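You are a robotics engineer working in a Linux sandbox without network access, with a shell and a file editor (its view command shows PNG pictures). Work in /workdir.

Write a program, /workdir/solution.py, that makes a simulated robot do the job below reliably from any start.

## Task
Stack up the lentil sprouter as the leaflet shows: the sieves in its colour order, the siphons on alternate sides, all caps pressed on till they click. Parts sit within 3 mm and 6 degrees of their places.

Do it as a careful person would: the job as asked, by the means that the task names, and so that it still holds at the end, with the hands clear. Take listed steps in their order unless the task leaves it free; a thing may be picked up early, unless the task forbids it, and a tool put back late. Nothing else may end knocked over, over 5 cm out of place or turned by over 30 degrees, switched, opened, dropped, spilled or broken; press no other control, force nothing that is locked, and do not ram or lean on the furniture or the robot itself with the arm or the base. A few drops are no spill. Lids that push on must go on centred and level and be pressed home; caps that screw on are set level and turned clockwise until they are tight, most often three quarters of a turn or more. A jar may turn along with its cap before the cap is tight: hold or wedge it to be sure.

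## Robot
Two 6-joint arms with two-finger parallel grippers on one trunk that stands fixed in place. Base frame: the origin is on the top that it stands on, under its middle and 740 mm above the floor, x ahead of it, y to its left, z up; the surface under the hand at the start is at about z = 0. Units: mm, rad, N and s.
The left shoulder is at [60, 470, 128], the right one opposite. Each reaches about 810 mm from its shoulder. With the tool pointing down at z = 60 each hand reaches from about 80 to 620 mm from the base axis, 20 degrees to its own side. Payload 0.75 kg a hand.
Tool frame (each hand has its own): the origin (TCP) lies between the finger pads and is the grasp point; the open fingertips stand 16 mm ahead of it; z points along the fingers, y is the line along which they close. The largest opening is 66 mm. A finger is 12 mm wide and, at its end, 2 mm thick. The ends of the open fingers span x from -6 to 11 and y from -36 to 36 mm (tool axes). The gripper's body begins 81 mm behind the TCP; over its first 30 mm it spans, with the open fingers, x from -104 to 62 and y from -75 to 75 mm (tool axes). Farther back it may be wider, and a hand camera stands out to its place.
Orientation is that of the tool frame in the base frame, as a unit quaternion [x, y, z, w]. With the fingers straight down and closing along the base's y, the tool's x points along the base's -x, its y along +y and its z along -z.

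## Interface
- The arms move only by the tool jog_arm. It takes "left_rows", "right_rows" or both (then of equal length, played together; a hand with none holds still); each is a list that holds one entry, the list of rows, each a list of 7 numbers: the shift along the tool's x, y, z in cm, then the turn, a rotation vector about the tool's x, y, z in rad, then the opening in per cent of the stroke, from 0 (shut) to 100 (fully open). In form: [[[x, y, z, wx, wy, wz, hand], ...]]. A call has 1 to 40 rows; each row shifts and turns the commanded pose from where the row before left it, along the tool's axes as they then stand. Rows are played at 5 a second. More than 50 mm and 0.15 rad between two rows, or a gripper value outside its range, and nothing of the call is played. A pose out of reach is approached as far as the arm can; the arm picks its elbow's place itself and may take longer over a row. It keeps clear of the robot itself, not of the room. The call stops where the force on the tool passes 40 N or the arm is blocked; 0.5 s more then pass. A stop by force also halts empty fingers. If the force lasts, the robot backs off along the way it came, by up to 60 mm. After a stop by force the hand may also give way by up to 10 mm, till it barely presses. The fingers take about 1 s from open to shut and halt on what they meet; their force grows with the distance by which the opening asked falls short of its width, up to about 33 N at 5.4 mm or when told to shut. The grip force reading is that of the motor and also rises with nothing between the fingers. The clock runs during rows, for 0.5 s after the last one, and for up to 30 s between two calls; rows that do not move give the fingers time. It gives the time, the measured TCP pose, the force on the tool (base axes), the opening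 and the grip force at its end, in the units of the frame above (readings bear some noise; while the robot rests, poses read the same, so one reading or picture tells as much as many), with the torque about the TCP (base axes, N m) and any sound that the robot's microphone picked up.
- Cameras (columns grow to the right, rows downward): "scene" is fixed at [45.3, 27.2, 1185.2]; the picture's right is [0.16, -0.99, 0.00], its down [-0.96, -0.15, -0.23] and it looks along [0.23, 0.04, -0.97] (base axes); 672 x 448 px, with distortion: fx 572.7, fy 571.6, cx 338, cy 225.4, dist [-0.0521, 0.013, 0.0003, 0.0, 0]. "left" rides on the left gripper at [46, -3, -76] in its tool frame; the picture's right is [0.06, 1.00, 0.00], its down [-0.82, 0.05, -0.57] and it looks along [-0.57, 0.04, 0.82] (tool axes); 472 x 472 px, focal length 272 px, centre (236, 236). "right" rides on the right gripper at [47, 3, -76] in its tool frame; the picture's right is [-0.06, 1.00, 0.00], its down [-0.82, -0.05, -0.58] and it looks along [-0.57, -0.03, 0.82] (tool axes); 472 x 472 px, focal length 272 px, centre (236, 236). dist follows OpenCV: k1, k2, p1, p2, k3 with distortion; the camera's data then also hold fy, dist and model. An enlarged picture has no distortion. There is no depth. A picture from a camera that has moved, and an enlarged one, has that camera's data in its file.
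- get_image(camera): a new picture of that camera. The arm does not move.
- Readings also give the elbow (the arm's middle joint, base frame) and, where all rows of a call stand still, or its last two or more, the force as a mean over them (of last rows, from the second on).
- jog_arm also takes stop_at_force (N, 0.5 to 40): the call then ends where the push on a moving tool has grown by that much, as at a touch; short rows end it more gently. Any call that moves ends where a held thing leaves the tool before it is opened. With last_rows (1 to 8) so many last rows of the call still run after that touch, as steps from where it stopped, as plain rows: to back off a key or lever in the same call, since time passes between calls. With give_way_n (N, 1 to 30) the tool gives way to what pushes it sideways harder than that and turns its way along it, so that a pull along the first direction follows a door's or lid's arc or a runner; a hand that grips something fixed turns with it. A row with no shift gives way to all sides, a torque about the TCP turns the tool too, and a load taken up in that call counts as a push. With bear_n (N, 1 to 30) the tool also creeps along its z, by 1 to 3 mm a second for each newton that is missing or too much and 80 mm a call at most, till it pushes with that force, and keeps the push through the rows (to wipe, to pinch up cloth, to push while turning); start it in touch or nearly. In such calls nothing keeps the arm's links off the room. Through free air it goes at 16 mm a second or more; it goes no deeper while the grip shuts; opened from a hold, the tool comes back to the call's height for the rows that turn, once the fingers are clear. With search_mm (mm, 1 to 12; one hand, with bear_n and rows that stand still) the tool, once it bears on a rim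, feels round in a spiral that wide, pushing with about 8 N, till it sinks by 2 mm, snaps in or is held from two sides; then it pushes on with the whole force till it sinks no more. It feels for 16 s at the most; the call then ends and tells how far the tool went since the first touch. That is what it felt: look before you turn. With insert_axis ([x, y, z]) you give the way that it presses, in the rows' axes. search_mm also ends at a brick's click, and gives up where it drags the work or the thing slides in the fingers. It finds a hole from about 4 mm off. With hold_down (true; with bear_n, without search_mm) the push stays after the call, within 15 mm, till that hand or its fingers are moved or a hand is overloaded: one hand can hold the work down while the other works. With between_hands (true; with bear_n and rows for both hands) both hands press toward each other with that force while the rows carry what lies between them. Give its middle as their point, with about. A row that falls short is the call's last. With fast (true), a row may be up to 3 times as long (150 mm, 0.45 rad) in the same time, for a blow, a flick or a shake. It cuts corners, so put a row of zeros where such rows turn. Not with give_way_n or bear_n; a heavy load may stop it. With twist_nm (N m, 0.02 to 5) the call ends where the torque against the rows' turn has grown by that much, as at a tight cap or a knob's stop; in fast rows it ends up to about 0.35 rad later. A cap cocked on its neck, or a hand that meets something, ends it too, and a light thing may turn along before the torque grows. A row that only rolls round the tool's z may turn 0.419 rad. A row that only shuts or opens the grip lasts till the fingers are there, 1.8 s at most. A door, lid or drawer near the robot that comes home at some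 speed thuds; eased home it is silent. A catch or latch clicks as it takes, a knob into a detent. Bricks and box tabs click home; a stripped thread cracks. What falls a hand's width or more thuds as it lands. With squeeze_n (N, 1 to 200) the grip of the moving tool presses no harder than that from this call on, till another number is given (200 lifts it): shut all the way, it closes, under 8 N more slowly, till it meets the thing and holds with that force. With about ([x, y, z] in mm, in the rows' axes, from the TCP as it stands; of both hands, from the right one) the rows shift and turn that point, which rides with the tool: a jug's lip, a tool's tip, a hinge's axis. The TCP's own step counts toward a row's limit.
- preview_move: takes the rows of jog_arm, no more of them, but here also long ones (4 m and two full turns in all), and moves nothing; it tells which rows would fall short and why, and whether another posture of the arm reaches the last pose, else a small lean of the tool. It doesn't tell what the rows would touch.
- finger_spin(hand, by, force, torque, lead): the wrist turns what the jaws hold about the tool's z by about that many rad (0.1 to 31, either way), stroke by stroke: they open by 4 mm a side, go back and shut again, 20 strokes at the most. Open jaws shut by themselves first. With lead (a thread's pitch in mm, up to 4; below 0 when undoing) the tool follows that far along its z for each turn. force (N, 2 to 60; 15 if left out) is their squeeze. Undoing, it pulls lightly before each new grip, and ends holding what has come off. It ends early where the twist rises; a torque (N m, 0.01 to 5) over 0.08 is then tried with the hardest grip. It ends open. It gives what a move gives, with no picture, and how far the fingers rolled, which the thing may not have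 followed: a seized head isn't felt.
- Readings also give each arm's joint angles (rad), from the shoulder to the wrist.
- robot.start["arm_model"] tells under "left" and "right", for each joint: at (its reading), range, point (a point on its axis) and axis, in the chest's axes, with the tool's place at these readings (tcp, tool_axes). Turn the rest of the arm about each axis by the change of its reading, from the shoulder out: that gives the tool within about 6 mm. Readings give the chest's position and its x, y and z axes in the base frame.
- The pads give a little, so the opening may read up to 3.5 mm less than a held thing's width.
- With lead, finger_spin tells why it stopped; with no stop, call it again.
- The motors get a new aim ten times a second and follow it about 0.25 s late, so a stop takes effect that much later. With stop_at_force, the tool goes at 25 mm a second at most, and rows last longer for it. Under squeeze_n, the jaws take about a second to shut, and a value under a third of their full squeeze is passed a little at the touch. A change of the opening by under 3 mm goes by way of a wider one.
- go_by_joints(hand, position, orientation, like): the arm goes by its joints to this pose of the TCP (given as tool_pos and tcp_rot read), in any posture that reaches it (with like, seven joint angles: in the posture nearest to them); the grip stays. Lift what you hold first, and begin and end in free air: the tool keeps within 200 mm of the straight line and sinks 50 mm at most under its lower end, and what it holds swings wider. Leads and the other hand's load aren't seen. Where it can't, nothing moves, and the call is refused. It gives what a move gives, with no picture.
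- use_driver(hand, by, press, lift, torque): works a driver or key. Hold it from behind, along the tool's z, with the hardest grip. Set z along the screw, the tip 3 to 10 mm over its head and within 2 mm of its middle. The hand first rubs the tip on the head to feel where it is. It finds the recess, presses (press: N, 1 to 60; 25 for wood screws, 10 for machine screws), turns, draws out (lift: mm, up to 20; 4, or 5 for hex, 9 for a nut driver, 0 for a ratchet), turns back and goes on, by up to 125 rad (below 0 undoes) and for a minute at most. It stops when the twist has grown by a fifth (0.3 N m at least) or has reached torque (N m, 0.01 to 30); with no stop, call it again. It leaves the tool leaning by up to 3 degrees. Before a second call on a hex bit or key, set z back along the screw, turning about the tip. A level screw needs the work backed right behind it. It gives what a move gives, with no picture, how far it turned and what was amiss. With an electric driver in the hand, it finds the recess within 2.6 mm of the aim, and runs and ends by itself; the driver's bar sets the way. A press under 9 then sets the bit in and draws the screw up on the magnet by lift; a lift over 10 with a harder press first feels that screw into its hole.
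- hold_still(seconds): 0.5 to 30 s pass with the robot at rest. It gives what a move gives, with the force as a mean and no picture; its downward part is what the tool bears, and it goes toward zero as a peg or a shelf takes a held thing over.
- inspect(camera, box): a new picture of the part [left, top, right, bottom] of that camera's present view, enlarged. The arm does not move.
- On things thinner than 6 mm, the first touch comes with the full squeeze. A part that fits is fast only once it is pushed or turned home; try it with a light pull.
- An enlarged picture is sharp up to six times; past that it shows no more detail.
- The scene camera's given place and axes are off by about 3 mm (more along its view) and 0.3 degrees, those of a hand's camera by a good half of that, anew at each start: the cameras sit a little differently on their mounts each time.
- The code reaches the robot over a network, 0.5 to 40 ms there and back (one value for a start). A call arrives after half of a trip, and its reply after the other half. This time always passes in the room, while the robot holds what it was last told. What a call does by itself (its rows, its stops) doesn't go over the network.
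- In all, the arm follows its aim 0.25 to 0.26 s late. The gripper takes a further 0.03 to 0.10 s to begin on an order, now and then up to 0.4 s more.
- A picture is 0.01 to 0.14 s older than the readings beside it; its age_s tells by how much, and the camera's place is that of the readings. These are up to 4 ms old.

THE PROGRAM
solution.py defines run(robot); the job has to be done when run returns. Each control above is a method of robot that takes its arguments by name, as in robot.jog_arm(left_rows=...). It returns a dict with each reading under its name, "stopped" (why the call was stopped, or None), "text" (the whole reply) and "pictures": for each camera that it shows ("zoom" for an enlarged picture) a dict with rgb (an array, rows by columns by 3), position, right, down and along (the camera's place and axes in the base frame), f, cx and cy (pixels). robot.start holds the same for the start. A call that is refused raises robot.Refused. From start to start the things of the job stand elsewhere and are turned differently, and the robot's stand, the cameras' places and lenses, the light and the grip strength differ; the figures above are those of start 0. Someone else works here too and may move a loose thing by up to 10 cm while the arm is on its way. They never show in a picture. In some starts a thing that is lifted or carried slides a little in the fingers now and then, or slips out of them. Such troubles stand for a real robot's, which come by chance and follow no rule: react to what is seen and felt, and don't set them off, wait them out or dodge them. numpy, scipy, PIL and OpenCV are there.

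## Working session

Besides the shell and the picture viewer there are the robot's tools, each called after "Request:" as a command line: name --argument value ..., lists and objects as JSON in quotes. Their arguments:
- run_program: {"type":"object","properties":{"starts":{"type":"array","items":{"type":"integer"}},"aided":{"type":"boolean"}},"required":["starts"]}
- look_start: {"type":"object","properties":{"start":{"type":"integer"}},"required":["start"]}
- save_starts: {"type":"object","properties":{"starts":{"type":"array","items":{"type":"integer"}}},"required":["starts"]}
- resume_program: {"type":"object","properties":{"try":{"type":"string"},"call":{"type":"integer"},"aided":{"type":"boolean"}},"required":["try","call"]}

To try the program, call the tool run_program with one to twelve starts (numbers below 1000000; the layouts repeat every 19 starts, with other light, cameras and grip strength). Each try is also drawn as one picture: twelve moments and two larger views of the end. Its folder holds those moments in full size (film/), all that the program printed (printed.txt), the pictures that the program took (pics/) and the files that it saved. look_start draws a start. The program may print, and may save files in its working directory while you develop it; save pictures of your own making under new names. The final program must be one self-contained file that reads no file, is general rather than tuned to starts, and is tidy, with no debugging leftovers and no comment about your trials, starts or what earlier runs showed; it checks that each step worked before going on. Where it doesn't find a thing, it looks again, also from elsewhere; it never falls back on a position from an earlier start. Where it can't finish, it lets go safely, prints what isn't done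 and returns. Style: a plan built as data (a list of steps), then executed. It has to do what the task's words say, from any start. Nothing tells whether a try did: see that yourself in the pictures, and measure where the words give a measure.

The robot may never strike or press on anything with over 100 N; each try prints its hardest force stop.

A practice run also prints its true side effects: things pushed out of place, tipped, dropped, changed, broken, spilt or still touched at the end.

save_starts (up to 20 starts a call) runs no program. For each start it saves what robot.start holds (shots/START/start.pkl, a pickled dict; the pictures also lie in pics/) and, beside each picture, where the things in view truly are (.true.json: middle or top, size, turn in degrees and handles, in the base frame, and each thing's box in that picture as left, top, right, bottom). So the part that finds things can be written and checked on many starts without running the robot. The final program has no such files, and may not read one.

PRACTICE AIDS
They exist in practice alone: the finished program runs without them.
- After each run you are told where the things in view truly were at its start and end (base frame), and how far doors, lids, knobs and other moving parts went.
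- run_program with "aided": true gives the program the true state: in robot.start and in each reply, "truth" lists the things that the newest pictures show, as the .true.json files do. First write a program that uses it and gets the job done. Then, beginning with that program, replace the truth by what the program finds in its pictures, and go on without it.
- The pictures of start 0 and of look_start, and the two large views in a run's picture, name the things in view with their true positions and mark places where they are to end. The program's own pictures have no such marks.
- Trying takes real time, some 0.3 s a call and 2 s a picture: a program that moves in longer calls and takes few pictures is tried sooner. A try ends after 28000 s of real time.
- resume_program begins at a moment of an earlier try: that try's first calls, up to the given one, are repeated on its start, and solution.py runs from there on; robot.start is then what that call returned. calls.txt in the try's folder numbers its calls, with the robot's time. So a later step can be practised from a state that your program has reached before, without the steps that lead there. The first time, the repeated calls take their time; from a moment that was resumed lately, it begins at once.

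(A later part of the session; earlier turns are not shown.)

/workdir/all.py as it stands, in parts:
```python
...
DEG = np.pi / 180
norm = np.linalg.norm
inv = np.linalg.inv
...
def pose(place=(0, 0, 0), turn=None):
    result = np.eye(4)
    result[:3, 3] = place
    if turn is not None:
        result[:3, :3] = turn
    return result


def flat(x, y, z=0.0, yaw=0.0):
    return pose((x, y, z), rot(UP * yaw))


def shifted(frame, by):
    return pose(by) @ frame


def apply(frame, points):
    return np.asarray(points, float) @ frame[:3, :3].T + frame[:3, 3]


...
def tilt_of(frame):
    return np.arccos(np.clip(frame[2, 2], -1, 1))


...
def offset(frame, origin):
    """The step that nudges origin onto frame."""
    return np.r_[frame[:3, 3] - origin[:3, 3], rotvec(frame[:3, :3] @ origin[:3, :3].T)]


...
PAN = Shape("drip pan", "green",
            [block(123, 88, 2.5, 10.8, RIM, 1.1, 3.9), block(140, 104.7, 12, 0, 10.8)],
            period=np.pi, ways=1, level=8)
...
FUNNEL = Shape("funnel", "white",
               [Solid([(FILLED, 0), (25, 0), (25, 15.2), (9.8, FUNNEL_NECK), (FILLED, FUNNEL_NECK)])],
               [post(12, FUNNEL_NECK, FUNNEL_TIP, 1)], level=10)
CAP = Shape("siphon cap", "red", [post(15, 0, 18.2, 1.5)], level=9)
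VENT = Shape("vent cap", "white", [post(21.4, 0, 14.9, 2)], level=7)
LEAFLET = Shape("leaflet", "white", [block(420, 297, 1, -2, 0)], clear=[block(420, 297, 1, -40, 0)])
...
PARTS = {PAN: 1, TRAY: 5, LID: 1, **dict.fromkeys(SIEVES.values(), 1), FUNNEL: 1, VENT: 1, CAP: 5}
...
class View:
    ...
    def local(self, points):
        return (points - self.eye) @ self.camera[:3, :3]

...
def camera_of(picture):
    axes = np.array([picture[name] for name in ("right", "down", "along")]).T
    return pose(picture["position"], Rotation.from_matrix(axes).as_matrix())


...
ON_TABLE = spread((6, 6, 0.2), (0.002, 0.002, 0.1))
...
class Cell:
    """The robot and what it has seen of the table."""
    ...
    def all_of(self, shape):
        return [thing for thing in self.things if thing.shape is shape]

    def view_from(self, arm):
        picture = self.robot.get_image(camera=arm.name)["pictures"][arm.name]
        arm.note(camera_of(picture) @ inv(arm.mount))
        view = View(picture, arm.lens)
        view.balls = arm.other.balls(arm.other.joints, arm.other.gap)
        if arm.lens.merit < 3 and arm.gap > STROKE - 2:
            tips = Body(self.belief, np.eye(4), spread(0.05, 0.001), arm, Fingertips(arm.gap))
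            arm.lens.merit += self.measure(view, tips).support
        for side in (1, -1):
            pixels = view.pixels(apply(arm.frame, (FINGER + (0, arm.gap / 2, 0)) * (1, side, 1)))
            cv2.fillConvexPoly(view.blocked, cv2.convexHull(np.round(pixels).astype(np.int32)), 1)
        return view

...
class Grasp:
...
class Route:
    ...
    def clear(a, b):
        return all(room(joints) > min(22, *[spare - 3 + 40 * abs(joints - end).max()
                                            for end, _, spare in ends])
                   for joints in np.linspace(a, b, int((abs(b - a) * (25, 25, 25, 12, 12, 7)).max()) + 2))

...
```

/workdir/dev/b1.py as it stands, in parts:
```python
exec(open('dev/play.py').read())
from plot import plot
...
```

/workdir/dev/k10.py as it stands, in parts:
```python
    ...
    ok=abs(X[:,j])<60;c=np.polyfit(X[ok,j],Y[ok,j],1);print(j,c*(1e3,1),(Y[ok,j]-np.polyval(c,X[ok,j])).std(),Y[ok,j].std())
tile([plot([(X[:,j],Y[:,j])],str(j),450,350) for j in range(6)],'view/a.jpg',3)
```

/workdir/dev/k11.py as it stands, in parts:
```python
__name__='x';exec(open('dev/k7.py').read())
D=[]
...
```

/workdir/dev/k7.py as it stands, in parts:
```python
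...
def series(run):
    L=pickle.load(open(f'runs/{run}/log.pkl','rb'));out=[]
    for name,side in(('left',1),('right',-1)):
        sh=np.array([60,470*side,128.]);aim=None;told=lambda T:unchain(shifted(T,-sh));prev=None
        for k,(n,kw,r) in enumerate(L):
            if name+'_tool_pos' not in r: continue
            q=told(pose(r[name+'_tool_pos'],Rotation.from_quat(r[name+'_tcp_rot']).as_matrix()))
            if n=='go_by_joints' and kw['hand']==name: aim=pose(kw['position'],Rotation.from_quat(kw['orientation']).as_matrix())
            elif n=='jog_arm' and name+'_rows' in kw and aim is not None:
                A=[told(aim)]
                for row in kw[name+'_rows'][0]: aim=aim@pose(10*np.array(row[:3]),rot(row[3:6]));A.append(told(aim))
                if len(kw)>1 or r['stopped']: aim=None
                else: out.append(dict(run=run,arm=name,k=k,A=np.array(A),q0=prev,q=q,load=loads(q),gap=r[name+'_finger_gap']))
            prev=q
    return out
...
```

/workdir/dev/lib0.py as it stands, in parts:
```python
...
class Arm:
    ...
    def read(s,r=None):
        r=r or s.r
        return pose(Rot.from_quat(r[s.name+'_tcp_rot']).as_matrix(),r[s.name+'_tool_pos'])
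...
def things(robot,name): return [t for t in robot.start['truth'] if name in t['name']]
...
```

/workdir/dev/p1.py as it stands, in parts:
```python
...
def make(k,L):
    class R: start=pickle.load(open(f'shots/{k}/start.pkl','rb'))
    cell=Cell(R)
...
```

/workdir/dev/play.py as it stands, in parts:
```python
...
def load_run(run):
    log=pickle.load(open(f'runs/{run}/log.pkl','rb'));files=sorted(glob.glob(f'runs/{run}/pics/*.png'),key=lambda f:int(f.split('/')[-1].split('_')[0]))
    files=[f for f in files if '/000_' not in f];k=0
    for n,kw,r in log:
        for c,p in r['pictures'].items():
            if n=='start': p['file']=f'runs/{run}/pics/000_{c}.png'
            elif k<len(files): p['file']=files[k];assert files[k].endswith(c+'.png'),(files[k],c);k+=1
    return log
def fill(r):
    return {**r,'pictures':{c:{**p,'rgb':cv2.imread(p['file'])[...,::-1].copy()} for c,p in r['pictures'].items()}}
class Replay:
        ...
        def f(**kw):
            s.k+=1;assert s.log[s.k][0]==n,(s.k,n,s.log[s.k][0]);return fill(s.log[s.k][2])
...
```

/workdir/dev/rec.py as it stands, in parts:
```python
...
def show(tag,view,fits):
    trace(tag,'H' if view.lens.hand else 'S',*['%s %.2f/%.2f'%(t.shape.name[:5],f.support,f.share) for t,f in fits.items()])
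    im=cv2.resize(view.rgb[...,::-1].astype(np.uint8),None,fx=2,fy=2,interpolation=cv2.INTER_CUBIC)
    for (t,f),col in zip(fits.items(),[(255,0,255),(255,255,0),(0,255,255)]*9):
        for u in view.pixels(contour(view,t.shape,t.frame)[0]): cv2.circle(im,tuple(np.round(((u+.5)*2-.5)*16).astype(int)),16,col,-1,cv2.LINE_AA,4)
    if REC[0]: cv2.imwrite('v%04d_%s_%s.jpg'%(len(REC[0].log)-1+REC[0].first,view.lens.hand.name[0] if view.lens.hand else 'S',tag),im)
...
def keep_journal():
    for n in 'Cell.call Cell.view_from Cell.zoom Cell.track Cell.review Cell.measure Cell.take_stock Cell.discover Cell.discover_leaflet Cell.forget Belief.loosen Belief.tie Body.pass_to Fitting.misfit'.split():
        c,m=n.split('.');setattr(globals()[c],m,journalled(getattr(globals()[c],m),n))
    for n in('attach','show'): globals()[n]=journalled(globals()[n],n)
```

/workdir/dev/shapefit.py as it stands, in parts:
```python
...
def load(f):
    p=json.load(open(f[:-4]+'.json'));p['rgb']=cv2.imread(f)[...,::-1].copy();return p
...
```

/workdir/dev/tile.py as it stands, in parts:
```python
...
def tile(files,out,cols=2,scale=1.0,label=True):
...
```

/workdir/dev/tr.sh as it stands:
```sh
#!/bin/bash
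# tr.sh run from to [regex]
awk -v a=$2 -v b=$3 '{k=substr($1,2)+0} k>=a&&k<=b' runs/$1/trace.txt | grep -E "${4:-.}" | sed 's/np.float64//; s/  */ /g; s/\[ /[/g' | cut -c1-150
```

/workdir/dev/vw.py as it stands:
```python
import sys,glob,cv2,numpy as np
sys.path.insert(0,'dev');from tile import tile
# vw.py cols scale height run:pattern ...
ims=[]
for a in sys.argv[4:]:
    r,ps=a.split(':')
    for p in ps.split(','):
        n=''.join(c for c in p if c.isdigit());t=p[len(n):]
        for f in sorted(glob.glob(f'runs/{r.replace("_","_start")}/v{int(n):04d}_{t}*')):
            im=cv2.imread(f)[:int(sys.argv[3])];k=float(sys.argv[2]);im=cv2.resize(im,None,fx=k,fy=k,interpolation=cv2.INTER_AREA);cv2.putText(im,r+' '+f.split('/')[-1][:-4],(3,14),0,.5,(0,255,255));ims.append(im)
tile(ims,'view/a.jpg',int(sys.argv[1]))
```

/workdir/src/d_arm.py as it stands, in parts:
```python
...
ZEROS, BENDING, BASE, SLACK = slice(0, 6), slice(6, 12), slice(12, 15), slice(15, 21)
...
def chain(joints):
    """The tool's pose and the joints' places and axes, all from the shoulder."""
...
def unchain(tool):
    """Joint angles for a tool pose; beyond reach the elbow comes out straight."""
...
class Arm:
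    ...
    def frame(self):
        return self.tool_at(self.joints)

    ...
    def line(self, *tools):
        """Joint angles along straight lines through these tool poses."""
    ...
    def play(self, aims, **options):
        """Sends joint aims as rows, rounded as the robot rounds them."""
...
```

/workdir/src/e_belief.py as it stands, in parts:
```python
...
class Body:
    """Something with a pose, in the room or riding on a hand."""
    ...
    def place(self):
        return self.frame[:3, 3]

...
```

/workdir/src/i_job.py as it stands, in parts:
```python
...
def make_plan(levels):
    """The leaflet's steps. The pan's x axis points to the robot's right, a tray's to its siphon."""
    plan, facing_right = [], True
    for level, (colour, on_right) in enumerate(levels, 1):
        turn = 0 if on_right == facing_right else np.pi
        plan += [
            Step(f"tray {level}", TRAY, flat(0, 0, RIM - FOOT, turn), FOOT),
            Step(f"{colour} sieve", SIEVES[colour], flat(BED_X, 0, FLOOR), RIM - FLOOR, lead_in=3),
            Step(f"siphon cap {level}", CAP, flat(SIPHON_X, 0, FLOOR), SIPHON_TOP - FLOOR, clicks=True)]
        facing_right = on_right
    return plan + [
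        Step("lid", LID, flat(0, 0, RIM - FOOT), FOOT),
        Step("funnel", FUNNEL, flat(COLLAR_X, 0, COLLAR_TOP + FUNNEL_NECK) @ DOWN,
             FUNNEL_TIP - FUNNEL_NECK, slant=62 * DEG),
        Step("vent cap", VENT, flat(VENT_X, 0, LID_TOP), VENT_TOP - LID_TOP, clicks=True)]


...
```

View /workdir/runs/019_start39/film.png

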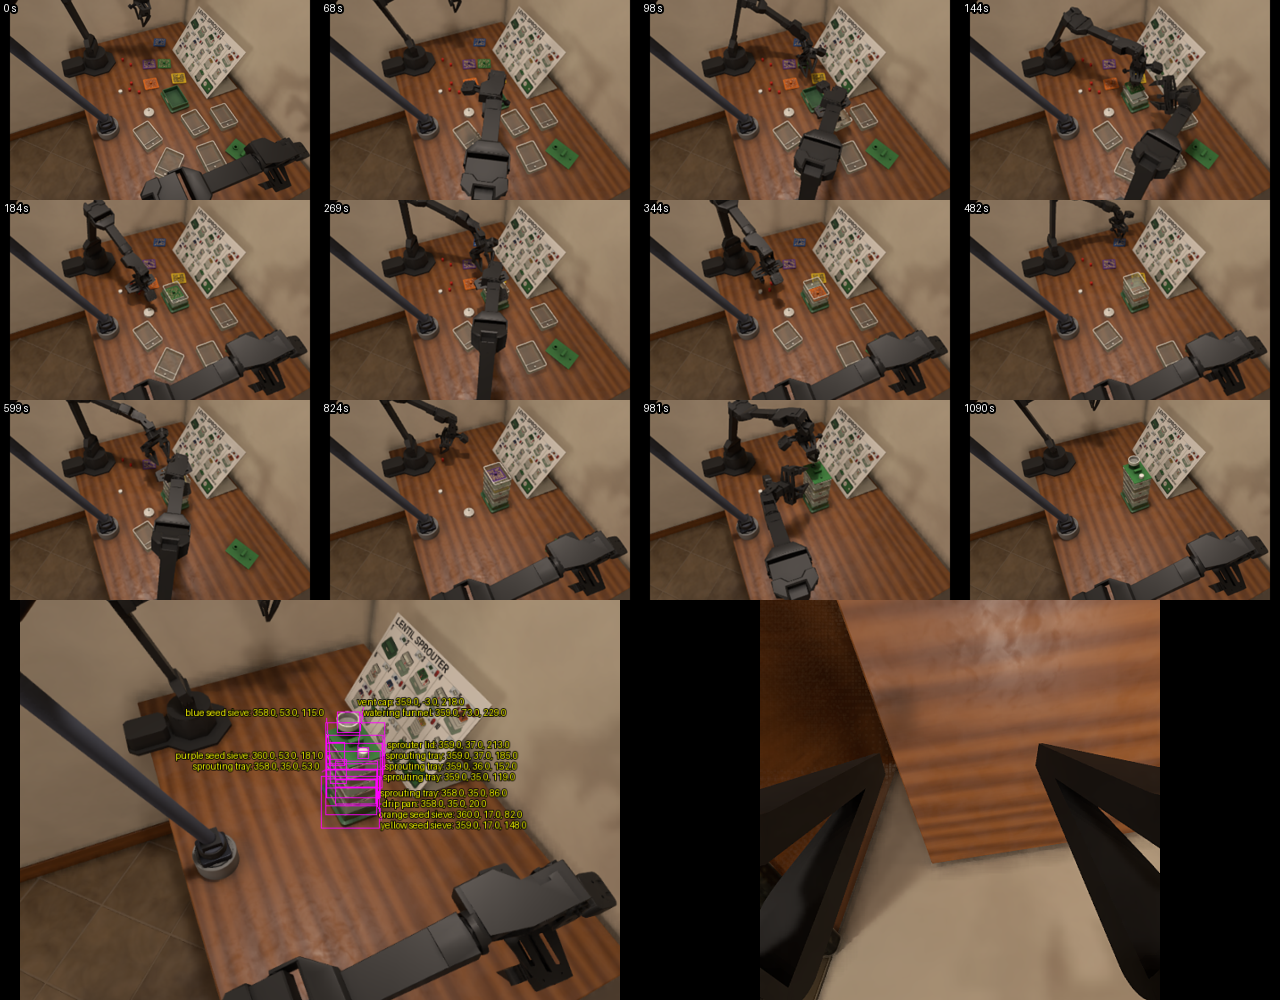

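```bash
cd /workdir && for d in runs/019*; do echo $d $(grep -E "press|REPLY (snap|pop)|STEP (si|ve)" $d/trace.txt | awk '{ if($2=="STEP") printf "| "; else if($2=="press") printf "%s ",$3; else printf "%s ",substr($3,1,1)}'); done; ls shots | wc -l; cat > dev/w1.py <<'E'
exec(open('dev/play.py').read())
ims=[]
for k in range(19):
    st=pickle.load(open(f'shots/{k}/start.pkl','rb'));p=st['pictures']['scene']
    g=np.dstack(np.meshgrid(np.arange(1000,-900,-5.),np.arange(950,-250,-5.),[0]))[...,[1,0,2]]
    C=camera_of(p);l=(g-C[:3,3])@C[:3,:3];u=l[...,:2]/l[...,2:];r2=(u**2).sum(-1,keepdims=True);d=p['dist'];u=u*(1+d[0]*r2+d[1]*r2*r2)*p['f']+(p['cx'],p['cy'])
    im=cv2.remap(p['rgb'][...,::-1].copy(),u.astype(np.float32),None,cv2.INTER_LINEAR)
    for y in(650,-650): cv2.line(im,((1000-y)//5,0),((1000-y)//5,240),(255,0,255))
    cv2.line(im,(0,50),(380,50),(255,0,255));cv2.putText(im,str(k),(3,230),0,.6,(0,255,255));ims.append(im)
tile(ims,'view/a.jpg',4)
E
python3 dev/w1.py
```

```text
runs/019_start39 | s | s | s | s | s | s 14
runs/019_start4 |
runs/019_start40 | s | s | s | s 14 | s | s 14
runs/019_start41 | 14 22 30 p s | s | s | s | s | s
runs/019_start45 | s | s | s | s 14 | s | s 14
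runs/019_start46 | s 14 | s 14 | 14 22 s 30 | s | s | s 14
runs/019_start47 | s | 14 s 22 | s | s 14 | s | s 14
runs/019_start48 | s | s | s | s | s | s 14
runs/019_start55 | s | s 14 | s | s | s | s 14
38
```

View /workdir/view/a.jpg

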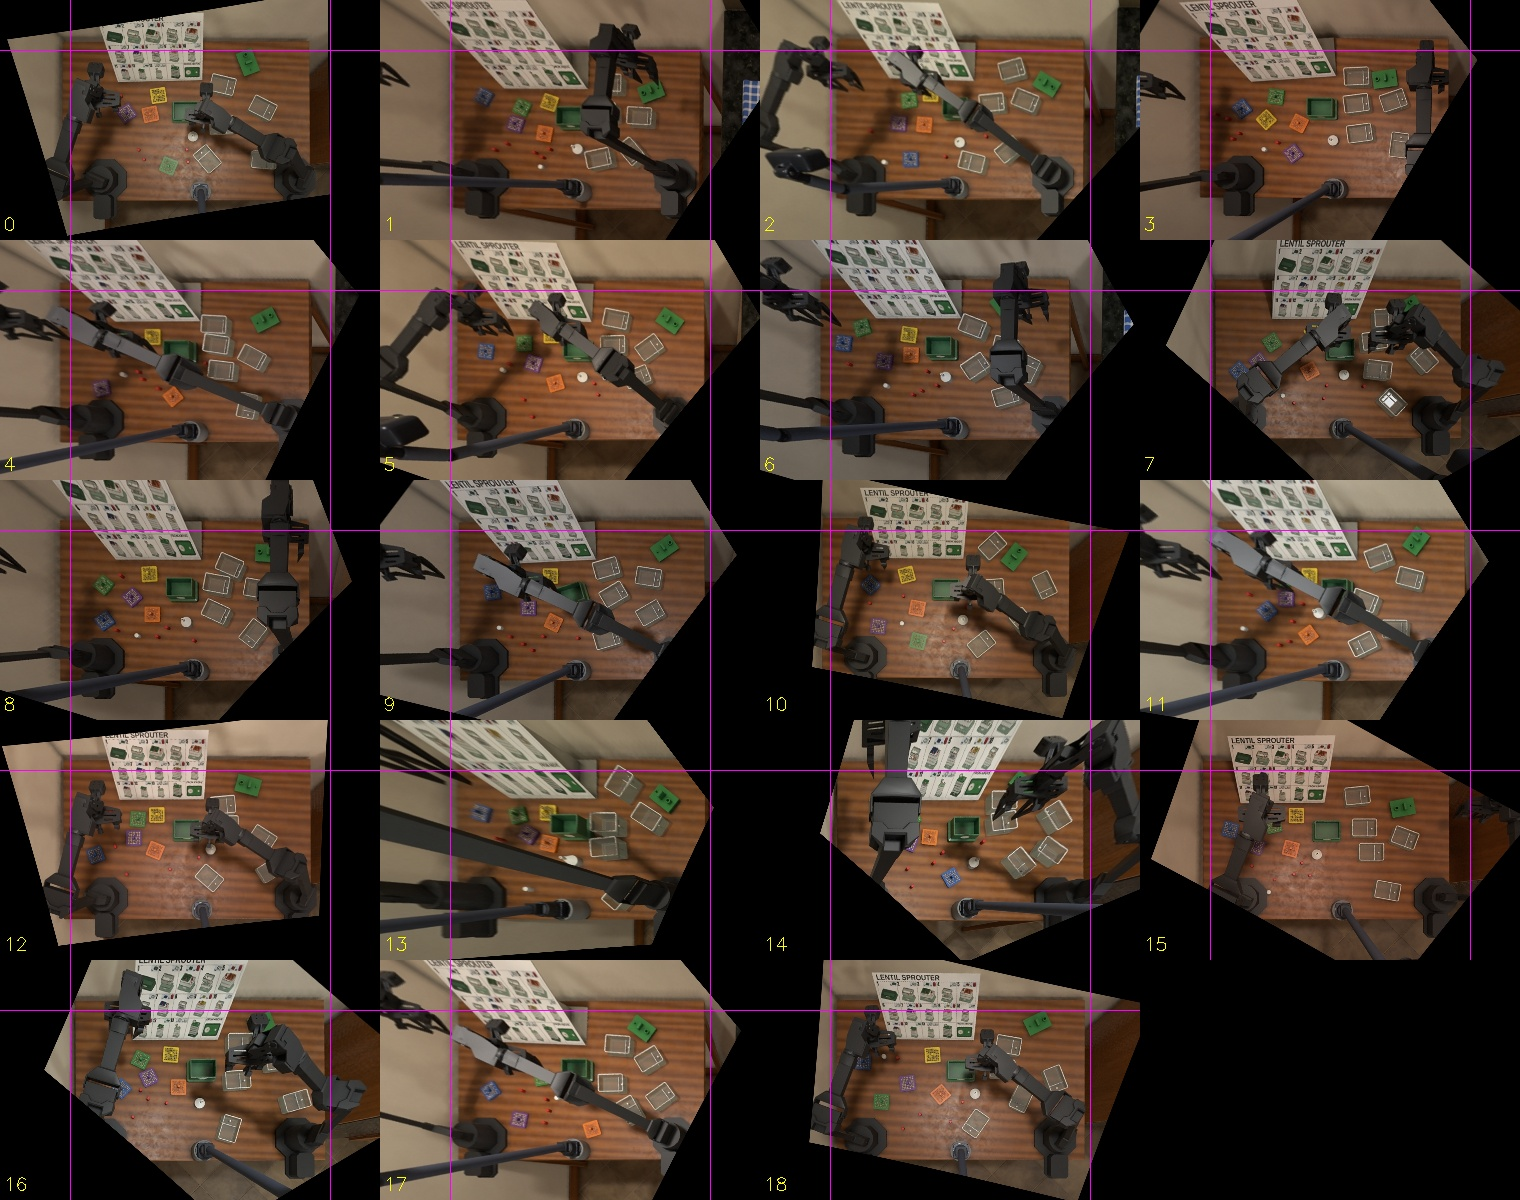

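```bash
cd /workdir && dev/tr.sh 019_start46 528 600 "misfit|RETRY|moved|own|look|touch|hand" | uniq | cut -c1-110 | head -48; python3 dev/vw.py 3 0.55 944 019_46:541,542,545,549,550,551
```

```text
[528] own H funne 0.70/0.51
[536] lookouts [(-45, (1.9)), (45, np.float64(0.8))]
[541] own H funne 1.00/0.75
[542] moved funnel 0.5226770024664918
[542] look H funne 0.64/0.92 lid 0.98/0.73
[542] misfit [-0.65 -3.31 31.39 0.74 4.71 0.08] 33.5 err [-2.16 -0.21 -3.12] tilt 1
[545] look H funne 0.57/0.89 lid 1.00/0.77
[545] misfit [2.57 1.48 22.56 0.14 -0.51 0.19] 22.8 err [-0.94 3.36 -3.04] tilt 6
[547] misfit [0.22 -0.49 14.45 0.05 -0.13 0.33] 14.5 err [-1.44 3.35 -3.16] tilt 5
[548] misfit [-1.22 -0.44 7.94 -1.34 -0.69 -0.07] 8.6 err [-1.68 2.89 -2.66] tilt 6
[550] own H funne 0.95/0.75
[551] touch H funne 0.85/0.79
[551] misfit [-0.56 -2.76 9.36 -1.21 -3.77 0.04] 11.1 err [0.13 -0.37 -1.19] tilt 6
[551] RETRY [0. 0. 0.]
[553] own H funne 0.95/0.75
[554] look H funne 0.60/0.87 lid 1.00/0.77
[554] misfit [1.93 -4.55 23.47 -1.45 -4.88 0.21] 25.7 err [0.01 -0.24 -1.06] tilt 6
[557] look H funne 0.38/0.85 lid 0.98/0.73
[557] misfit [-0.22 -0.14 20.82 -0.2 0.23 -0.1 ] 21.0 err [-2.04 3.63 -0.79] tilt 1
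[560] misfit [0.6 0.26 14.65 -0.14 -0.11 0.07] 14.7 err [-2.1 3.04 -0.96] tilt 1
[561] misfit [-0.25 1.37 9.82 -1.26 -0.94 -0.02] 10.5 err [-1.64 2.74 -0.79] tilt 3
[563] own H funne 1.00/0.75
[564] touch H funne 0.65/0.80
[564] misfit [1.1 -1.85 10.03 -0.99 -2.56 0.11] 11.2 err [0.3 -0.38 -0.56] tilt 3
[564] RETRY [0. 0. 0.]
[566] own H funne 1.00/0.75
[567] look H funne 0.62/0.87 lid 0.96/0.73
[567] misfit [2.18 -4.52 25.26 -0.92 -2.88 0.11] 26.6 err [0.41 -0.03 -0.32] tilt 2
[570] look H funne 0.80/0.87 lid 1.00/0.77
[570] misfit [2.23 0.25 20.22 -0.15 -0.11 -0.01] 20.3 err [-0.49 3.03 -1.39] tilt 0
[572] misfit [-0.4 0.21 13.59 -0.38 0.03 0.12] 13.8 err [-1.17 2.91 -1.02] tilt 0
[573] misfit [-1.27 0.34 9.54 -1.27 -0.8 0.08] 10.2 err [-0.74 2.71 -1.07] tilt 1
[575] own H funne 1.00/0.75
[576] touch H funne 0.90/0.76
[576] misfit [0.3 -2.64 10.07 -1.16 -1.07 -0.07] 10.7 err [0.94 -0.23 -0.55] tilt 1
[576] RETRY [0. 0. 0.]
[578] own H funne 1.00/0.75
[579] look H funne 0.68/0.87 lid 1.00/0.77
[579] misfit [3.44 -5.97 24.91 -1.07 -0.94 0.27] 25.5 err [0.02 -0.52 -0.72] tilt 1
[582] look H funne 0.48/0.86 lid 0.98/0.73
[582] misfit [-0.99 1.82 21.86 -0. 0.03 0.11] 21.9 err [-1.78 2.66 -0.76] tilt 0
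[584] misfit [0.81 0.13 13.29 -0.26 0.06 0.35] 13.4 err [-1.99 2.87 -0.33] tilt 0
[585] misfit [0.25 0.95 10.04 -1.14 -0.77 0.19] 10.6 err [-1.23 2.37 -0.58] tilt 1
[587] own H funne 1.00/0.75
[588] touch H funne 0.64/0.82
[588] misfit [2.58 -2.44 9.91 -1.06 -1.81 0.02] 10.8 err [1.48 -0.99 -0.7 ] tilt 2
[588] RETRY [0. 0. 0.]
[590] own H funne 1.00/0.75
```

View /workdir/view/a.jpg

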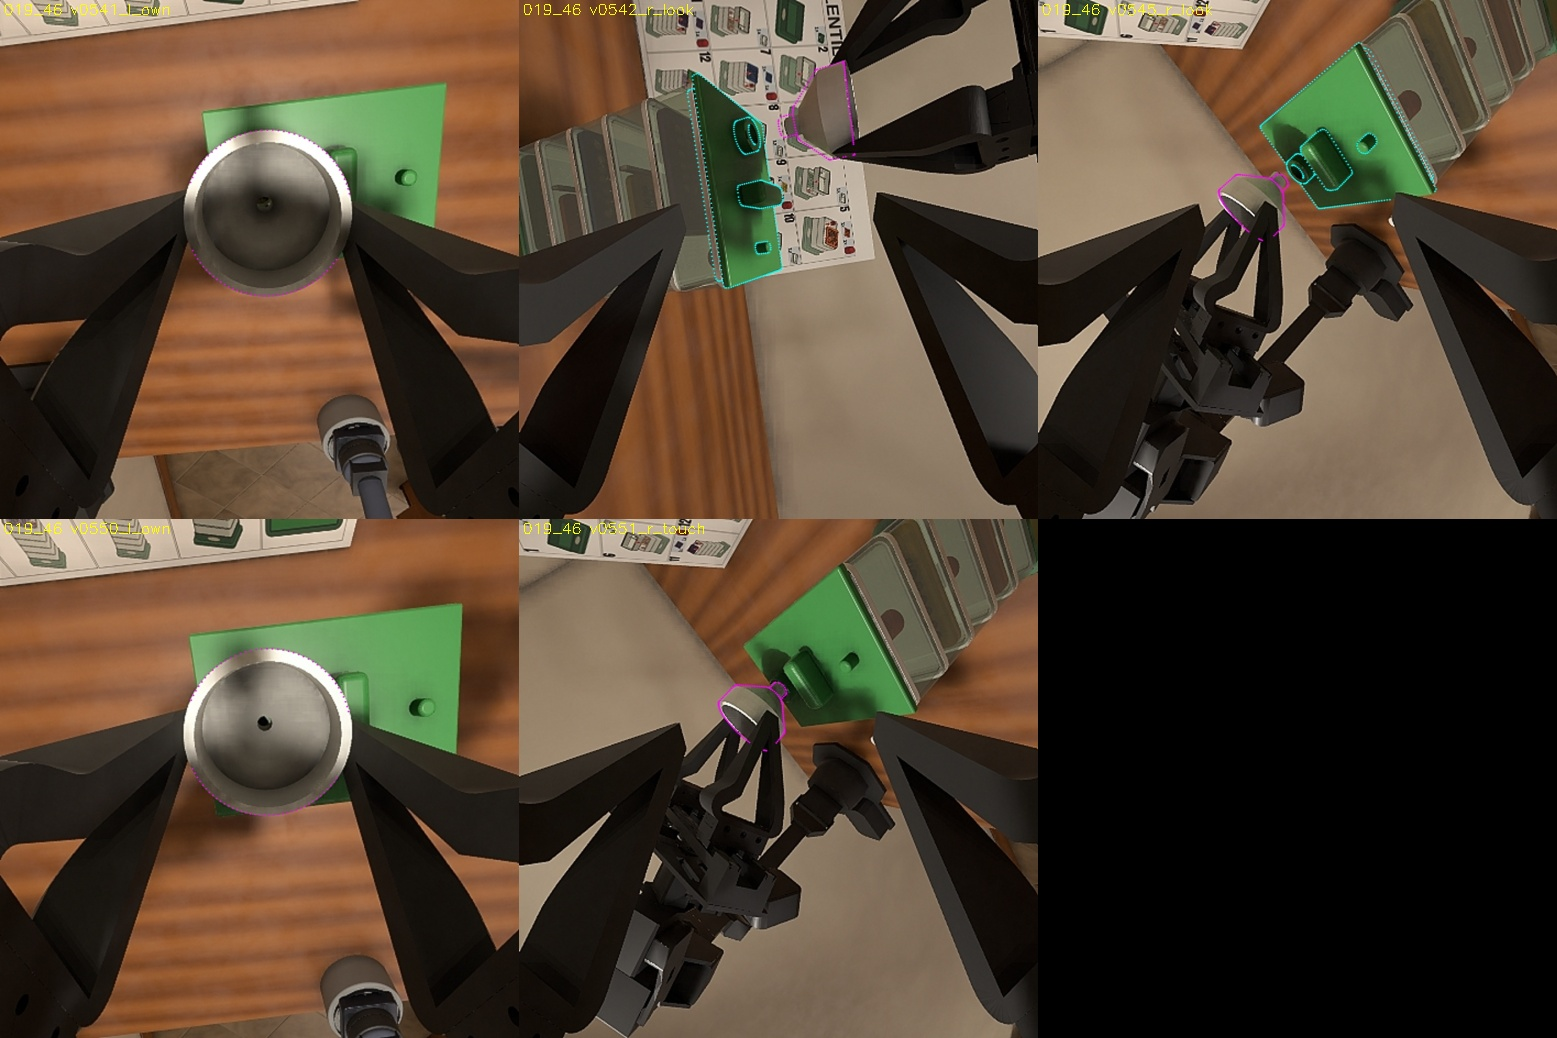

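```bash
cd /workdir && cat > dev/k12.py <<'E'
__name__='x';exec(open('dev/k7.py').read())
def pairs(run):
    L=pickle.load(open(f'runs/{run}/log.pkl','rb'));J=pickle.load(open(f'runs/{run}/journal.pkl','rb'))
    S={(d['arm'],d['k']):d for d in series(run)}
    state={'left':np.zeros(6),'right':np.zeros(6)};ST={};Q={}
    for k,(n,kw,r) in enumerate(L):
        for a,side in(('left',1),('right',-1)):
            if a+'_tool_pos' in r:
                q=unchain(shifted(pose(r[a+'_tool_pos'],Rotation.from_quat(r[a+'_tcp_rot']).as_matrix()),-np.array([60,470*side,128.])))
                path=[Q.get((a,k-1),q)]
                if (a,k) in S and len(S[a,k]['A'])>12: path+=list(S[a,k]['A'][4:-4])
                for dq in np.diff(path+[q],axis=0): state[a]=np.clip(state[a]+dq/W,-1,1)
                Q[a,k]=q
            else: Q[a,k]=Q[a,k-1]
            ST[a,k]=state[a]
    out=[];prev=None
    for name,k,args in J:
        if name=='attach' or name=='Belief.loosen' and args[1][1][0][3]: prev=None
        if name=='Fitting.misfit':
            th,base,seat,arm=args[0][1];sh=SH[th[1]];a=arm[1]
            if not th[3]: continue
            c=apply(th[2],(0,0,sh.skin[:,2].max()/2));T=[t for t in L[k][2].get('truth') or [] if sh.name in t['name'].replace(' seed','') and norm(c-t['centre'])<9]
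            high=(th[2][2,3]-(base[2]@seat[1])[2,3])-{'tray':8,'lid':8,'funnel':12,'siphon cap':14,'vent cap':10}.get(sh.name,34)
            if high<0: prev=None;continue
            if not T: continue
            q=Q[a,k];cur=(q,ST[a,k],np.array(T[0]['centre']),c)
            if prev is not None and abs(prev[0]-q).max()>.003:
                tool,pl,ax=chain(q);p=c-np.array([60,470*(1 if a=='left' else -1),128.]);Jp=np.cross(ax,p-pl).T
                l=apply(inv(tool),p);out.append((cur[2]-prev[2]-(p-apply(chain(prev[0])[0],l)),Jp*(cur[1]-prev[1]),run,k,sh.name,(q-prev[0])*1e3,cur[1]-prev[1]))
            prev=cur
    return out
SH={s.name:s for s in PARTS}
for W in(.002,.004,.008):
    P=[p for r in sorted(glob.glob('runs/019*')) for p in pairs(r[5:])]
    Y=np.concatenate([p[0] for p in P]);X=np.vstack([p[1] for p in P]);c=np.linalg.lstsq(X,Y,rcond=None)[0]
    print(W,len(P),c*1e3,Y.reshape(-1,3).std(0),(Y-X@c).reshape(-1,3).std(0))
for p in P:
    if p[2].endswith('46') and 540<p[3]<640: print(p[3],p[0],p[5])
E
OMP_NUM_THREADS=1 python3 dev/k12.py
```

```text
0.002 159 [-0.06  0.02  0.07 -0.18  0.01 -1.67] [0.39 0.45 0.45] [0.38 0.45 0.45]
0.004 159 [-0.09  0.01  0.04 -0.21 -0.06 -2.14] [0.39 0.45 0.45] [0.38 0.45 0.45]
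0.008 159 [-0.19 -0.03 -0.01 -0.42 -0.11 -2.35] [0.39 0.45 0.45] [0.39 0.44 0.44]
545 [-0.51  0.4  -0.41] [ -20.75  -76.83  172.26   63.02 -155.2   -36.75]
547 [0.47 0.04 0.14] [ -4.42  -4.09  32.35  -4.18 -22.93 -14.13]
557 [-0.1  -0.87 -0.46] [  26.13   59.95 -106.44  -61.78  110.48   41.94]
560 [0.04 0.56 0.17] [ -0.59  -9.3   37.14   5.76 -29.69  -7.83]
570 [0.17 0.34 0.48] [ 15.12  31.59 -45.03 -29.83  49.75  21.76]
572 [ 0.66  0.1  -0.3 ] [ -2.78 -17.77  50.96  -3.84 -33.29 -11.76]
582 [-0.43  0.01 -0.19] [ 2.12 -4.02 12.37  0.04 14.91  8.57]
584 [ 0.2  -0.2  -0.41] [  1.83  -2.07  33.04  -3.15 -33.16  -9.04]
594 [ 0.44 -0.02  0.45] [  4.88  -1.06  -9.66 -12.55  35.11   8.71]
598 [-0.07 -0.77 -0.36] [ -3.98   3.65  36.71   2.62 -27.99  -6.17]
608 [ 0.37 -0.39  0.61] [ -7.3  -12.83  33.55  14.55 -11.42   0.27]
613 [ 0.02  0.8  -0.21] [  5.27  -7.14  34.72  -4.69 -31.2    2.35]
623 [ 0.45 -0.12 -0.16] [  4.91  -2.68  -2.29 -15.31  26.81   4.97]
625 [ 0.35 -0.55  0.31] [ -0.7   -2.25  35.35  -0.51 -29.69  -4.97]
635 [-0.77  0.33  0.34] [ 0.34 -4.44 13.65  2.2   2.16  1.81]
637 [-0.   -1.16 -0.08] [  2.37 -10.08  42.36  -2.49 -28.05  -2.24]
```

```bash
cd /workdir && cat > dev/jr.py <<'E'
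# journal replay: re-runs perception of a recorded run with the present src
exec(open('dev/play.py').read())
import os
SH={s.name:s for s in [*PARTS,LEAFLET]}
EV=[];VERB=[False];NOW=[0]
def trace(*a):
    EV.append((NOW[0],*a))
    if VERB[0]: print(f'[{NOW[0]}]',*a)
def show(*a): pass
def centre(b): return apply(b.frame,(0,0,b.shape.skin[:,2].max()/2))
def true_of(r,shape,frame,lim=12):
    c=apply(frame,(0,0,shape.skin[:,2].max()/2))
    return min([t for t in r.get('truth') or [] if shape.name in t['name'].replace(' seed','') and norm(c-t['centre'])<lim],key=lambda t:norm(c-t['centre']),default=None)
class Feeder:
    class Refused(Exception): pass
    def __init__(s,run): s.log=load_run(run);s.start=fill(s.log[0][2]);s.k=0
    def __getattr__(s,n):
        if n.startswith('_'): raise AttributeError(n)
        return lambda **kw: fill(s.log[s.k+1]) if n in('get_image','inspect') else s.log[s.k+1][2]
def jreplay(run,last=10**9,hook=None):
    R=Feeder(run);cell=Cell(R);J=pickle.load(open(f'runs/{run}/journal.pkl','rb'));V={};res=[];EV.clear();tag=None;fits={}
    def dec(e):
        if e[0]=='body':
            sh,fr=SH[e[1]],e[2];c=cell.all_of(sh);held=[t for t in c if t.hand and e[3]]
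            t=min(held or c,key=lambda t:norm(t.place-fr[:3,3]),default=None)
            if t is None or not held and norm(t.place-fr[:3,3])>25:
                trace('LOST',e[1])
                if len(c)>=PARTS.get(sh,1) and t not in cell.stack and PARTS.get(sh)==1: cell.things.remove(t)
                t=Body(cell.belief,fr.copy(),ON_TABLE,shape=sh);cell.things.append(t)
            n=18 if not sh.period else round(2*np.pi/sh.period)
            turn=min((flat(0,0,0,2*np.pi*i/n) for i in range(n)),key=lambda T:norm(offset(t.frame@T,fr)[3:]));t.local=t.local@turn
            return t
        if e[0]=='arm': return cell.arms[e[1]=='right']
        if e[0]=='view': return V[e[1]]
        if e[0]=='list': return [dec(x) for x in e[1]]
        if e[0]=='grasp': return Grasp(e[1],e[2],(),0)
        return cell if e[0]=='cell' else cell.belief if e[0]=='belief' else e[1]
    for i,(name,k,args) in enumerate(J):
        if k>last: break
        R.k=NOW[0]=k
        if name=='Belief.loosen' and len(args[1][1])>1: a=[cell.belief,list(cell.stack),dec(args[2])]
        elif name=='Cell.track' and len(args[2][1])>1:
            b=dec(args[2][1][0]);a=[cell,dec(args[1]),[b]+[t for t in cell.stack if t is not b],dec(args[3])]
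        else: a=[dec(x) for x in args]
        if not cell.stack and name=='Cell.track' and cell.all_of(PAN): cell.stack.append(cell.all_of(PAN)[0])
        if hook and hook(cell,name,k,a,R): continue
        if name=='show':
            tag=a[0];trace(tag,*['%s %.2f/%.2f'%(t.shape.name[:5],f.support,f.share) for t,f in fits.items()])
            res+=[dict(kind='fit',run=run,k=k,tag=tag,shape=t.shape.name,support=f.support,share=f.share,held=bool(t.hand)) for t,f in fits.items()];fits={};continue
        if name=='Fitting.misfit':
            th,base,seat,arm=a;r=R.log[k][2]
            if R.log[k][0]=='get_image':
                tb=true_of(r,base.shape,base.frame,16);ta=tb and true_of(r,th.shape,shifted(th.frame,tb['centre']-centre(base)),13)
                if ta:
                    e=centre(th)-centre(base)-np.subtract(ta['centre'],tb['centre']);t=tag
                    if tag=='look' and J[i+1][0]=='Cell.view_from': t='aim'
                    res.append(dict(kind='err',run=run,k=k,tag=t,shape=th.shape.name,e=e));trace('err',e,'base',centre(base)-tb['centre'],'tilt',ta['tilt'],round(min(tilt_of(th.frame),np.pi-tilt_of(th.frame))/DEG,1))
            continue
        out=(getattr(a[0],name.split('.')[1])(*a[1:]) if '.' in name else globals()[name](*a))
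        if isinstance(out,View): V={kk:v for kk,v in V.items() if kk>k-30};V[k+1]=out
        if name=='Cell.track': fits[a[2][0]]=out
        if name=='Cell.review': fits.update(out)
        if name=='Belief.tie': cell.stack.append(a[1])
        if name=='Body.pass_to' and a[1] is None:
            for arm in cell.arms: arm.load=None
            if a[0].shape in(CAP,VENT) and a[0].place[2]>25: cell.stack.append(a[0])
    return cell,res,V
E
cat > dev/t1.py <<'E'
exec(open('dev/jr.py').read())
def hook(cell,name,k,a,R): VERB[0]=k>536
t=time.time();jreplay('019_start46',590,hook);print(time.time()-t)
E
OMP_NUM_THREADS=1 python3 dev/t1.py
```

```text
Traceback (most recent call last):
  File "/workdir/dev/t1.py", line 3, in <module>
    t=time.time();jreplay('019_start46',590,hook);print(time.time()-t)
                  ~~~~~~~^^^^^^^^^^^^^^^^^^^^^^^^
  File "<string>", line 59, in jreplay
  File "all.py", line 926, in zoom
    view = View(self.robot.inspect(camera="scene", box=box)["pictures"]["zoom"], self.lens)
                ~~~~~~~~~~~~~~~~~~^^^^^^^^^^^^^^^^^^^^^^^^^
  File "<string>", line 19, in <lambda>
  File "<string>", line 16, in fill
TypeError: 'tuple' object is not a mapping
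```

```bash
cd /workdir && sed -i "s/fill(s.log\[s.k+1\]) if/fill(s.log[s.k+1][2]) if/" dev/jr.py && OMP_NUM_THREADS=1 python3 dev/t1.py 2>&1 | grep -v extra | head -40
```

```text
Traceback (most recent call last):
  File "/workdir/dev/t1.py", line 3, in <module>
    t=time.time();jreplay('019_start46',590,hook);print(time.time()-t)
                  ~~~~~~~^^^^^^^^^^^^^^^^^^^^^^^^
  File "<string>", line 51, in jreplay
ValueError: not enough values to unpack (expected 4, got 1)
```

```bash
cd /workdir && sed -i "s/th,base,seat,arm=a;/th,base,seat,arm=a[0];/" dev/jr.py && OMP_NUM_THREADS=1 python3 dev/t1.py 2>&1 | grep -v extra | (head -28; tail -1)
```

```text
[539] base lid 0.97/0.73
[541] own funne 1.00/0.75
[542] moved funnel 0.5226770024664918
[542] look lid 0.98/0.73 funne 0.64/0.92
[542] err [-2.16 -0.21 -3.12] base [ 2.43 -3.3  -0.53] tilt 1 4.9
[545] look lid 1.00/0.77 funne 0.57/0.89
[545] err [-0.94  3.36 -3.04] base [ 2.   -3.72 -0.45] tilt 6 0.6
[550] own funne 0.95/0.75
[551] touch funne 0.85/0.79
[551] err [ 0.13 -0.37 -1.19] base [ 2.11 -3.67 -0.38] tilt 6 3.8
[551] err [ 0.13 -0.37 -1.19] base [ 2.11 -3.67 -0.38] tilt 6 3.8
[553] own funne 0.95/0.75
[554] look lid 1.00/0.77 funne 0.60/0.87
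[554] err [ 0.01 -0.24 -1.06] base [ 2.47 -3.61 -0.38] tilt 6 5.0
[557] look lid 0.98/0.73 funne 0.38/0.85
[557] err [-2.04  3.63 -0.79] base [ 2.49 -3.65 -0.4 ] tilt 1 0.3
[563] own funne 1.00/0.75
[564] touch funne 0.65/0.80
[564] err [ 0.3  -0.38 -0.56] base [ 2.51 -3.58 -0.4 ] tilt 3 2.6
[564] err [ 0.3  -0.38 -0.56] base [ 2.51 -3.58 -0.4 ] tilt 3 2.6
[566] own funne 1.00/0.75
[567] look lid 0.96/0.73 funne 0.62/0.87
[567] err [ 0.41 -0.03 -0.32] base [ 3.25 -3.7  -0.38] tilt 2 2.9
[570] look lid 1.00/0.77 funne 0.80/0.87
[570] err [-0.49  3.03 -1.39] base [ 2.06 -3.59 -0.32] tilt 0 0.1
[575] own funne 1.00/0.75
[576] touch funne 0.90/0.76
[576] err [ 0.94 -0.23 -0.55] base [ 2.37 -3.58 -0.34] tilt 1 1.4
```

```bash
cd /workdir && cat > dev/t1.py <<'E'
exec(open('dev/jr.py').read())
def hook(cell,name,k,a,R):
    if 565<k<586 and name not in('show','Fitting.misfit'):
        th=cell.all_of(FUNNEL)[0];t=true_of(R.log[k][2],FUNNEL,th.frame)
        print(k,'before',name[5:],centre(th)-t['centre'] if t else None,'slack',th.hand.errors[SLACK]/(1,1,1,DEG,DEG,DEG),'loc',th.local[:3,3],th.local[:2,2]/DEG)
t=time.time();c,_,_=jreplay('019_start46',590,hook);print(time.time()-t)
for a in c.arms: print(a.errors[:12]/DEG,a.errors[12:15])
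E
OMP_NUM_THREADS=1 python3 dev/t1.py
```

```text
566 before track [ 3.55 -3.8  -0.78] slack [-0.01  0.51 -0.13  0.03  0.01  0.01] loc [ 4.63 -0.04  2.72] [-15.16  -0.35]
566 before view_from [ 3.69 -3.82 -0.65] slack [-0.02  0.51 -0.16  0.03  0.01  0.01] loc [ 4.66 -0.08  2.57] [-14.72  -0.26]
567 before track [ 3.69 -3.82 -0.65] slack [-0.02  0.51 -0.16  0.03  0.01  0.01] loc [ 4.66 -0.08  2.57] [-14.72  -0.26]
567 before track [ 3.68 -3.82 -0.7 ] slack [-0.03  0.51 -0.19  0.03  0.01  0.01] loc [ 4.65 -0.08  2.58] [-14.74  -0.24]
567 before call [ 3.66 -3.73 -0.7 ] slack [-0.06  0.53 -0.21  0.04  0.01  0.01] loc [ 4.65 -0.06  2.57] [-14.7   -0.46]
568 before call [ 0.38 -0.96 -1.04] slack [-0.06  0.52 -0.21  0.04  0.01  0.01] loc [ 4.65 -0.06  2.57] [-14.7   -0.46]
569 before view_from [ 1.23 -0.77 -1.24] slack [-0.06  0.52 -0.21  0.04  0.01  0.01] loc [ 4.65 -0.06  2.57] [-14.7   -0.46]
570 before track [ 1.23 -0.77 -1.24] slack [-0.06  0.52 -0.21  0.04  0.01  0.01] loc [ 4.65 -0.06  2.57] [-14.7   -0.46]
570 before track [ 1.09 -0.65 -1.27] slack [-0.17  0.62 -0.22  0.04  0.01  0.01] loc [ 4.64 -0.06  2.59] [-14.74  -0.47]
570 before view_from [ 1.57 -0.56 -1.72] slack [ 0.26  0.72 -0.51  0.04  0.01  0.01] loc [ 4.63 -0.07  2.74] [-14.76  -0.44]
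571 before call [ 3.79 -3.7  -1.53] slack [ 0.26  0.71 -0.5   0.04  0.01  0.01] loc [ 4.63 -0.07  2.74] [-14.76  -0.44]
572 before call [ 0.89 -0.68 -1.35] slack [ 0.25  0.69 -0.48  0.04  0.01  0.01] loc [ 4.63 -0.07  2.74] [-14.76  -0.44]
573 before call [ 1.33 -0.88 -1.4 ] slack [ 0.24  0.67 -0.47  0.04  0.01  0.01] loc [ 4.63 -0.07  2.74] [-14.76  -0.44]
574 before f.loosen [ 1.42 -0.95 -1.49] slack [ 0.24  0.67 -0.47  0.04  0.01  0.01] loc [ 4.63 -0.07  2.74] [-14.76  -0.44]
574 before view_from [ 1.42 -0.95 -1.49] slack [ 0.24  0.67 -0.47  0.04  0.01  0.01] loc [ 4.63 -0.07  2.74] [-14.76  -0.44]
575 before track [ 3.86 -3.73 -1.28] slack [ 0.24  0.66 -0.47  0.04  0.01  0.01] loc [ 4.63 -0.07  2.74] [-14.76  -0.44]
575 before view_from [ 3.91 -3.78 -1.11] slack [ 0.24  0.66 -0.49  0.04  0.01  0.01] loc [ 4.66 -0.08  2.55] [-14.54  -0.29]
576 before track [ 3.91 -3.78 -1.11] slack [ 0.24  0.66 -0.49  0.04  0.01  0.01] loc [ 4.66 -0.08  2.55] [-14.54  -0.29]
576 before call [ 3.32 -3.81 -0.88] slack [-0.17  0.64 -0.34  0.04  0.02  0.01] loc [ 4.64 -0.07  2.46] [-14.86  -0.23]
577 before f.loosen [ 0.19 -0.72 -1.48] slack [-0.16  0.62 -0.32  0.04  0.02  0.01] loc [ 4.64 -0.07  2.46] [-14.86  -0.23]
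577 before f.loosen [ 0.19 -0.72 -1.48] slack [-0.16  0.62 -0.32  0.04  0.02  0.01] loc [ 4.64 -0.07  2.46] [-14.86  -0.23]
577 before view_from [ 0.19 -0.72 -1.48] slack [-0.16  0.62 -0.32  0.04  0.02  0.01] loc [ 4.64 -0.07  2.46] [-14.86  -0.23]
578 before track [ 2.44 -3.79 -1.26] slack [-0.16  0.61 -0.32  0.04  0.02  0.01] loc [ 4.64 -0.07  2.46] [-14.86  -0.23]
578 before view_from [ 2.61 -3.83 -1.26] slack [-0.17  0.61 -0.32  0.04  0.02  0.01] loc [ 4.69 -0.1   2.47] [-14.51  -0.12]
579 before track [ 2.61 -3.83 -1.26] slack [-0.17  0.61 -0.32  0.04  0.02  0.01] loc [ 4.69 -0.1   2.47] [-14.51  -0.12]
579 before track [ 2.6  -3.81 -1.26] slack [-0.17  0.62 -0.33  0.04  0.02  0.01] loc [ 4.69 -0.1   2.47] [-14.52  -0.12]
579 before call [ 2.37 -3.72 -1.05] slack [-0.25  0.65 -0.2   0.04  0.03  0.01] loc [ 4.75 -0.09  2.39] [-14.98  -0.23]
580 before call [ 1.21 -0.98 -0.45] slack [-0.25  0.64 -0.2   0.04  0.03  0.01] loc [ 4.75 -0.09  2.39] [-14.98  -0.23]
581 before view_from [ 0.62 -0.75 -1.05] slack [-0.25  0.64 -0.2   0.04  0.03  0.01] loc [ 4.75 -0.09  2.39] [-14.98  -0.23]
582 before track [ 0.62 -0.75 -1.05] slack [-0.25  0.64 -0.2   0.04  0.03  0.01] loc [ 4.75 -0.09  2.39] [-14.98  -0.23]
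582 before track [ 0.61 -0.8  -1.1 ] slack [-0.25  0.6  -0.23  0.04  0.03  0.01] loc [ 4.74 -0.09  2.41] [-14.99  -0.22]
582 before view_from [ 0.61 -0.8  -1.1 ] slack [-0.25  0.6  -0.23  0.04  0.03  0.01] loc [ 4.74 -0.09  2.41] [-14.99  -0.22]
583 before call [ 3.17 -3.72 -1.17] slack [-0.24  0.59 -0.23  0.04  0.03  0.01] loc [ 4.74 -0.09  2.41] [-14.99  -0.22]
584 before call [ 0.4  -0.59 -0.67] slack [-0.24  0.58 -0.23  0.04  0.03  0.01] loc [ 4.74 -0.09  2.41] [-14.99  -0.22]
585 before call [ 1.15 -1.09 -0.92] slack [-0.23  0.56 -0.22  0.04  0.03  0.01] loc [ 4.74 -0.09  2.41] [-14.99  -0.22]
73.73496413230896
[ 0.08  0.85 -0.57 -1.36  0.22 -1.3   0.   -0.05 -0.03  0.19 -0.03  0.  ] [1.21 2.37 0.14]
[-0.68  0.12 -0.04  1.09 -0.12  0.8   0.    0.   -0.01  0.03  0.01  0.  ] [-3.29 -0.27 -0.2 ]
```

```bash
cd /workdir && python3 - <<'E'
import pickle
log=pickle.load(open('runs/019_start46/log.pkl','rb'))
for k in(566,567,568,569,570,571,572,574,575,576):
    T=log[k][2]['truth']
    print(k,log[k][0],log[k][1].get('camera',''),len(T),[(t['name'][-4:],t['centre'],t['tilt']) for t in T if t['name'][-3:] in('nel','lid','pan')])
print([t for t in log[571][2]['truth'] if 'funnel' in t['name']])
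print([t for t in log[570][2]['truth'] if 'funnel' in t['name']])
E
```

```text
566 get_image left 16 [(' pan', [394.0, 69.0, 20.0], 0), (' lid', [397.0, 67.0, 213.0], 0), ('nnel', [400.0, 98.0, 255.0], 2)]
567 get_image right 16 [(' pan', [394.0, 69.0, 20.0], 0), (' lid', [397.0, 67.0, 213.0], 0), ('nnel', [400.0, 98.0, 255.0], 2)]
568 jog_arm  16 [(' pan', [394.0, 69.0, 20.0], 0), (' lid', [397.0, 67.0, 213.0], 0), ('nnel', [400.0, 100.0, 250.0], 0)]
569 jog_arm  16 [(' pan', [394.0, 69.0, 20.0], 0), (' lid', [397.0, 67.0, 213.0], 0), ('nnel', [400.0, 100.0, 251.0], 0)]
570 get_image right 16 [(' pan', [394.0, 69.0, 20.0], 0), (' lid', [397.0, 67.0, 213.0], 0), ('nnel', [400.0, 100.0, 251.0], 0)]
571 get_image left 16 [(' pan', [394.0, 69.0, 20.0], 0), (' lid', [397.0, 67.0, 213.0], 0), ('nnel', [400.0, 100.0, 251.0], 0)]
572 jog_arm  16 [(' pan', [394.0, 69.0, 20.0], 0), (' lid', [397.0, 67.0, 213.0], 0), ('nnel', [398.0, 100.0, 244.0], 0)]
574 jog_arm  16 [(' pan', [394.0, 69.0, 20.0], 0), (' lid', [397.0, 67.0, 213.0], 0), ('nnel', [397.0, 100.0, 240.0], 1)]
575 get_image left 16 [(' pan', [394.0, 69.0, 20.0], 0), (' lid', [397.0, 67.0, 213.0], 0), ('nnel', [397.0, 100.0, 240.0], 1)]
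576 get_image right 16 [(' pan', [394.0, 69.0, 20.0], 0), (' lid', [397.0, 67.0, 213.0], 0), ('nnel', [397.0, 100.0, 240.0], 1)]
[{'name': 'watering funnel', 'centre': [400.0, 100.0, 251.0], 'size': [50.0, 50.0, 42.0], 'yaw': 89.0, 'tilt': 0, 'foot_top_z': [229.0, 272.0]}]
[{'name': 'watering funnel', 'centre': [400.0, 100.0, 251.0], 'size': [50.0, 50.0, 42.0], 'yaw': 89.0, 'tilt': 0, 'foot_top_z': [229.0, 272.0]}]
```

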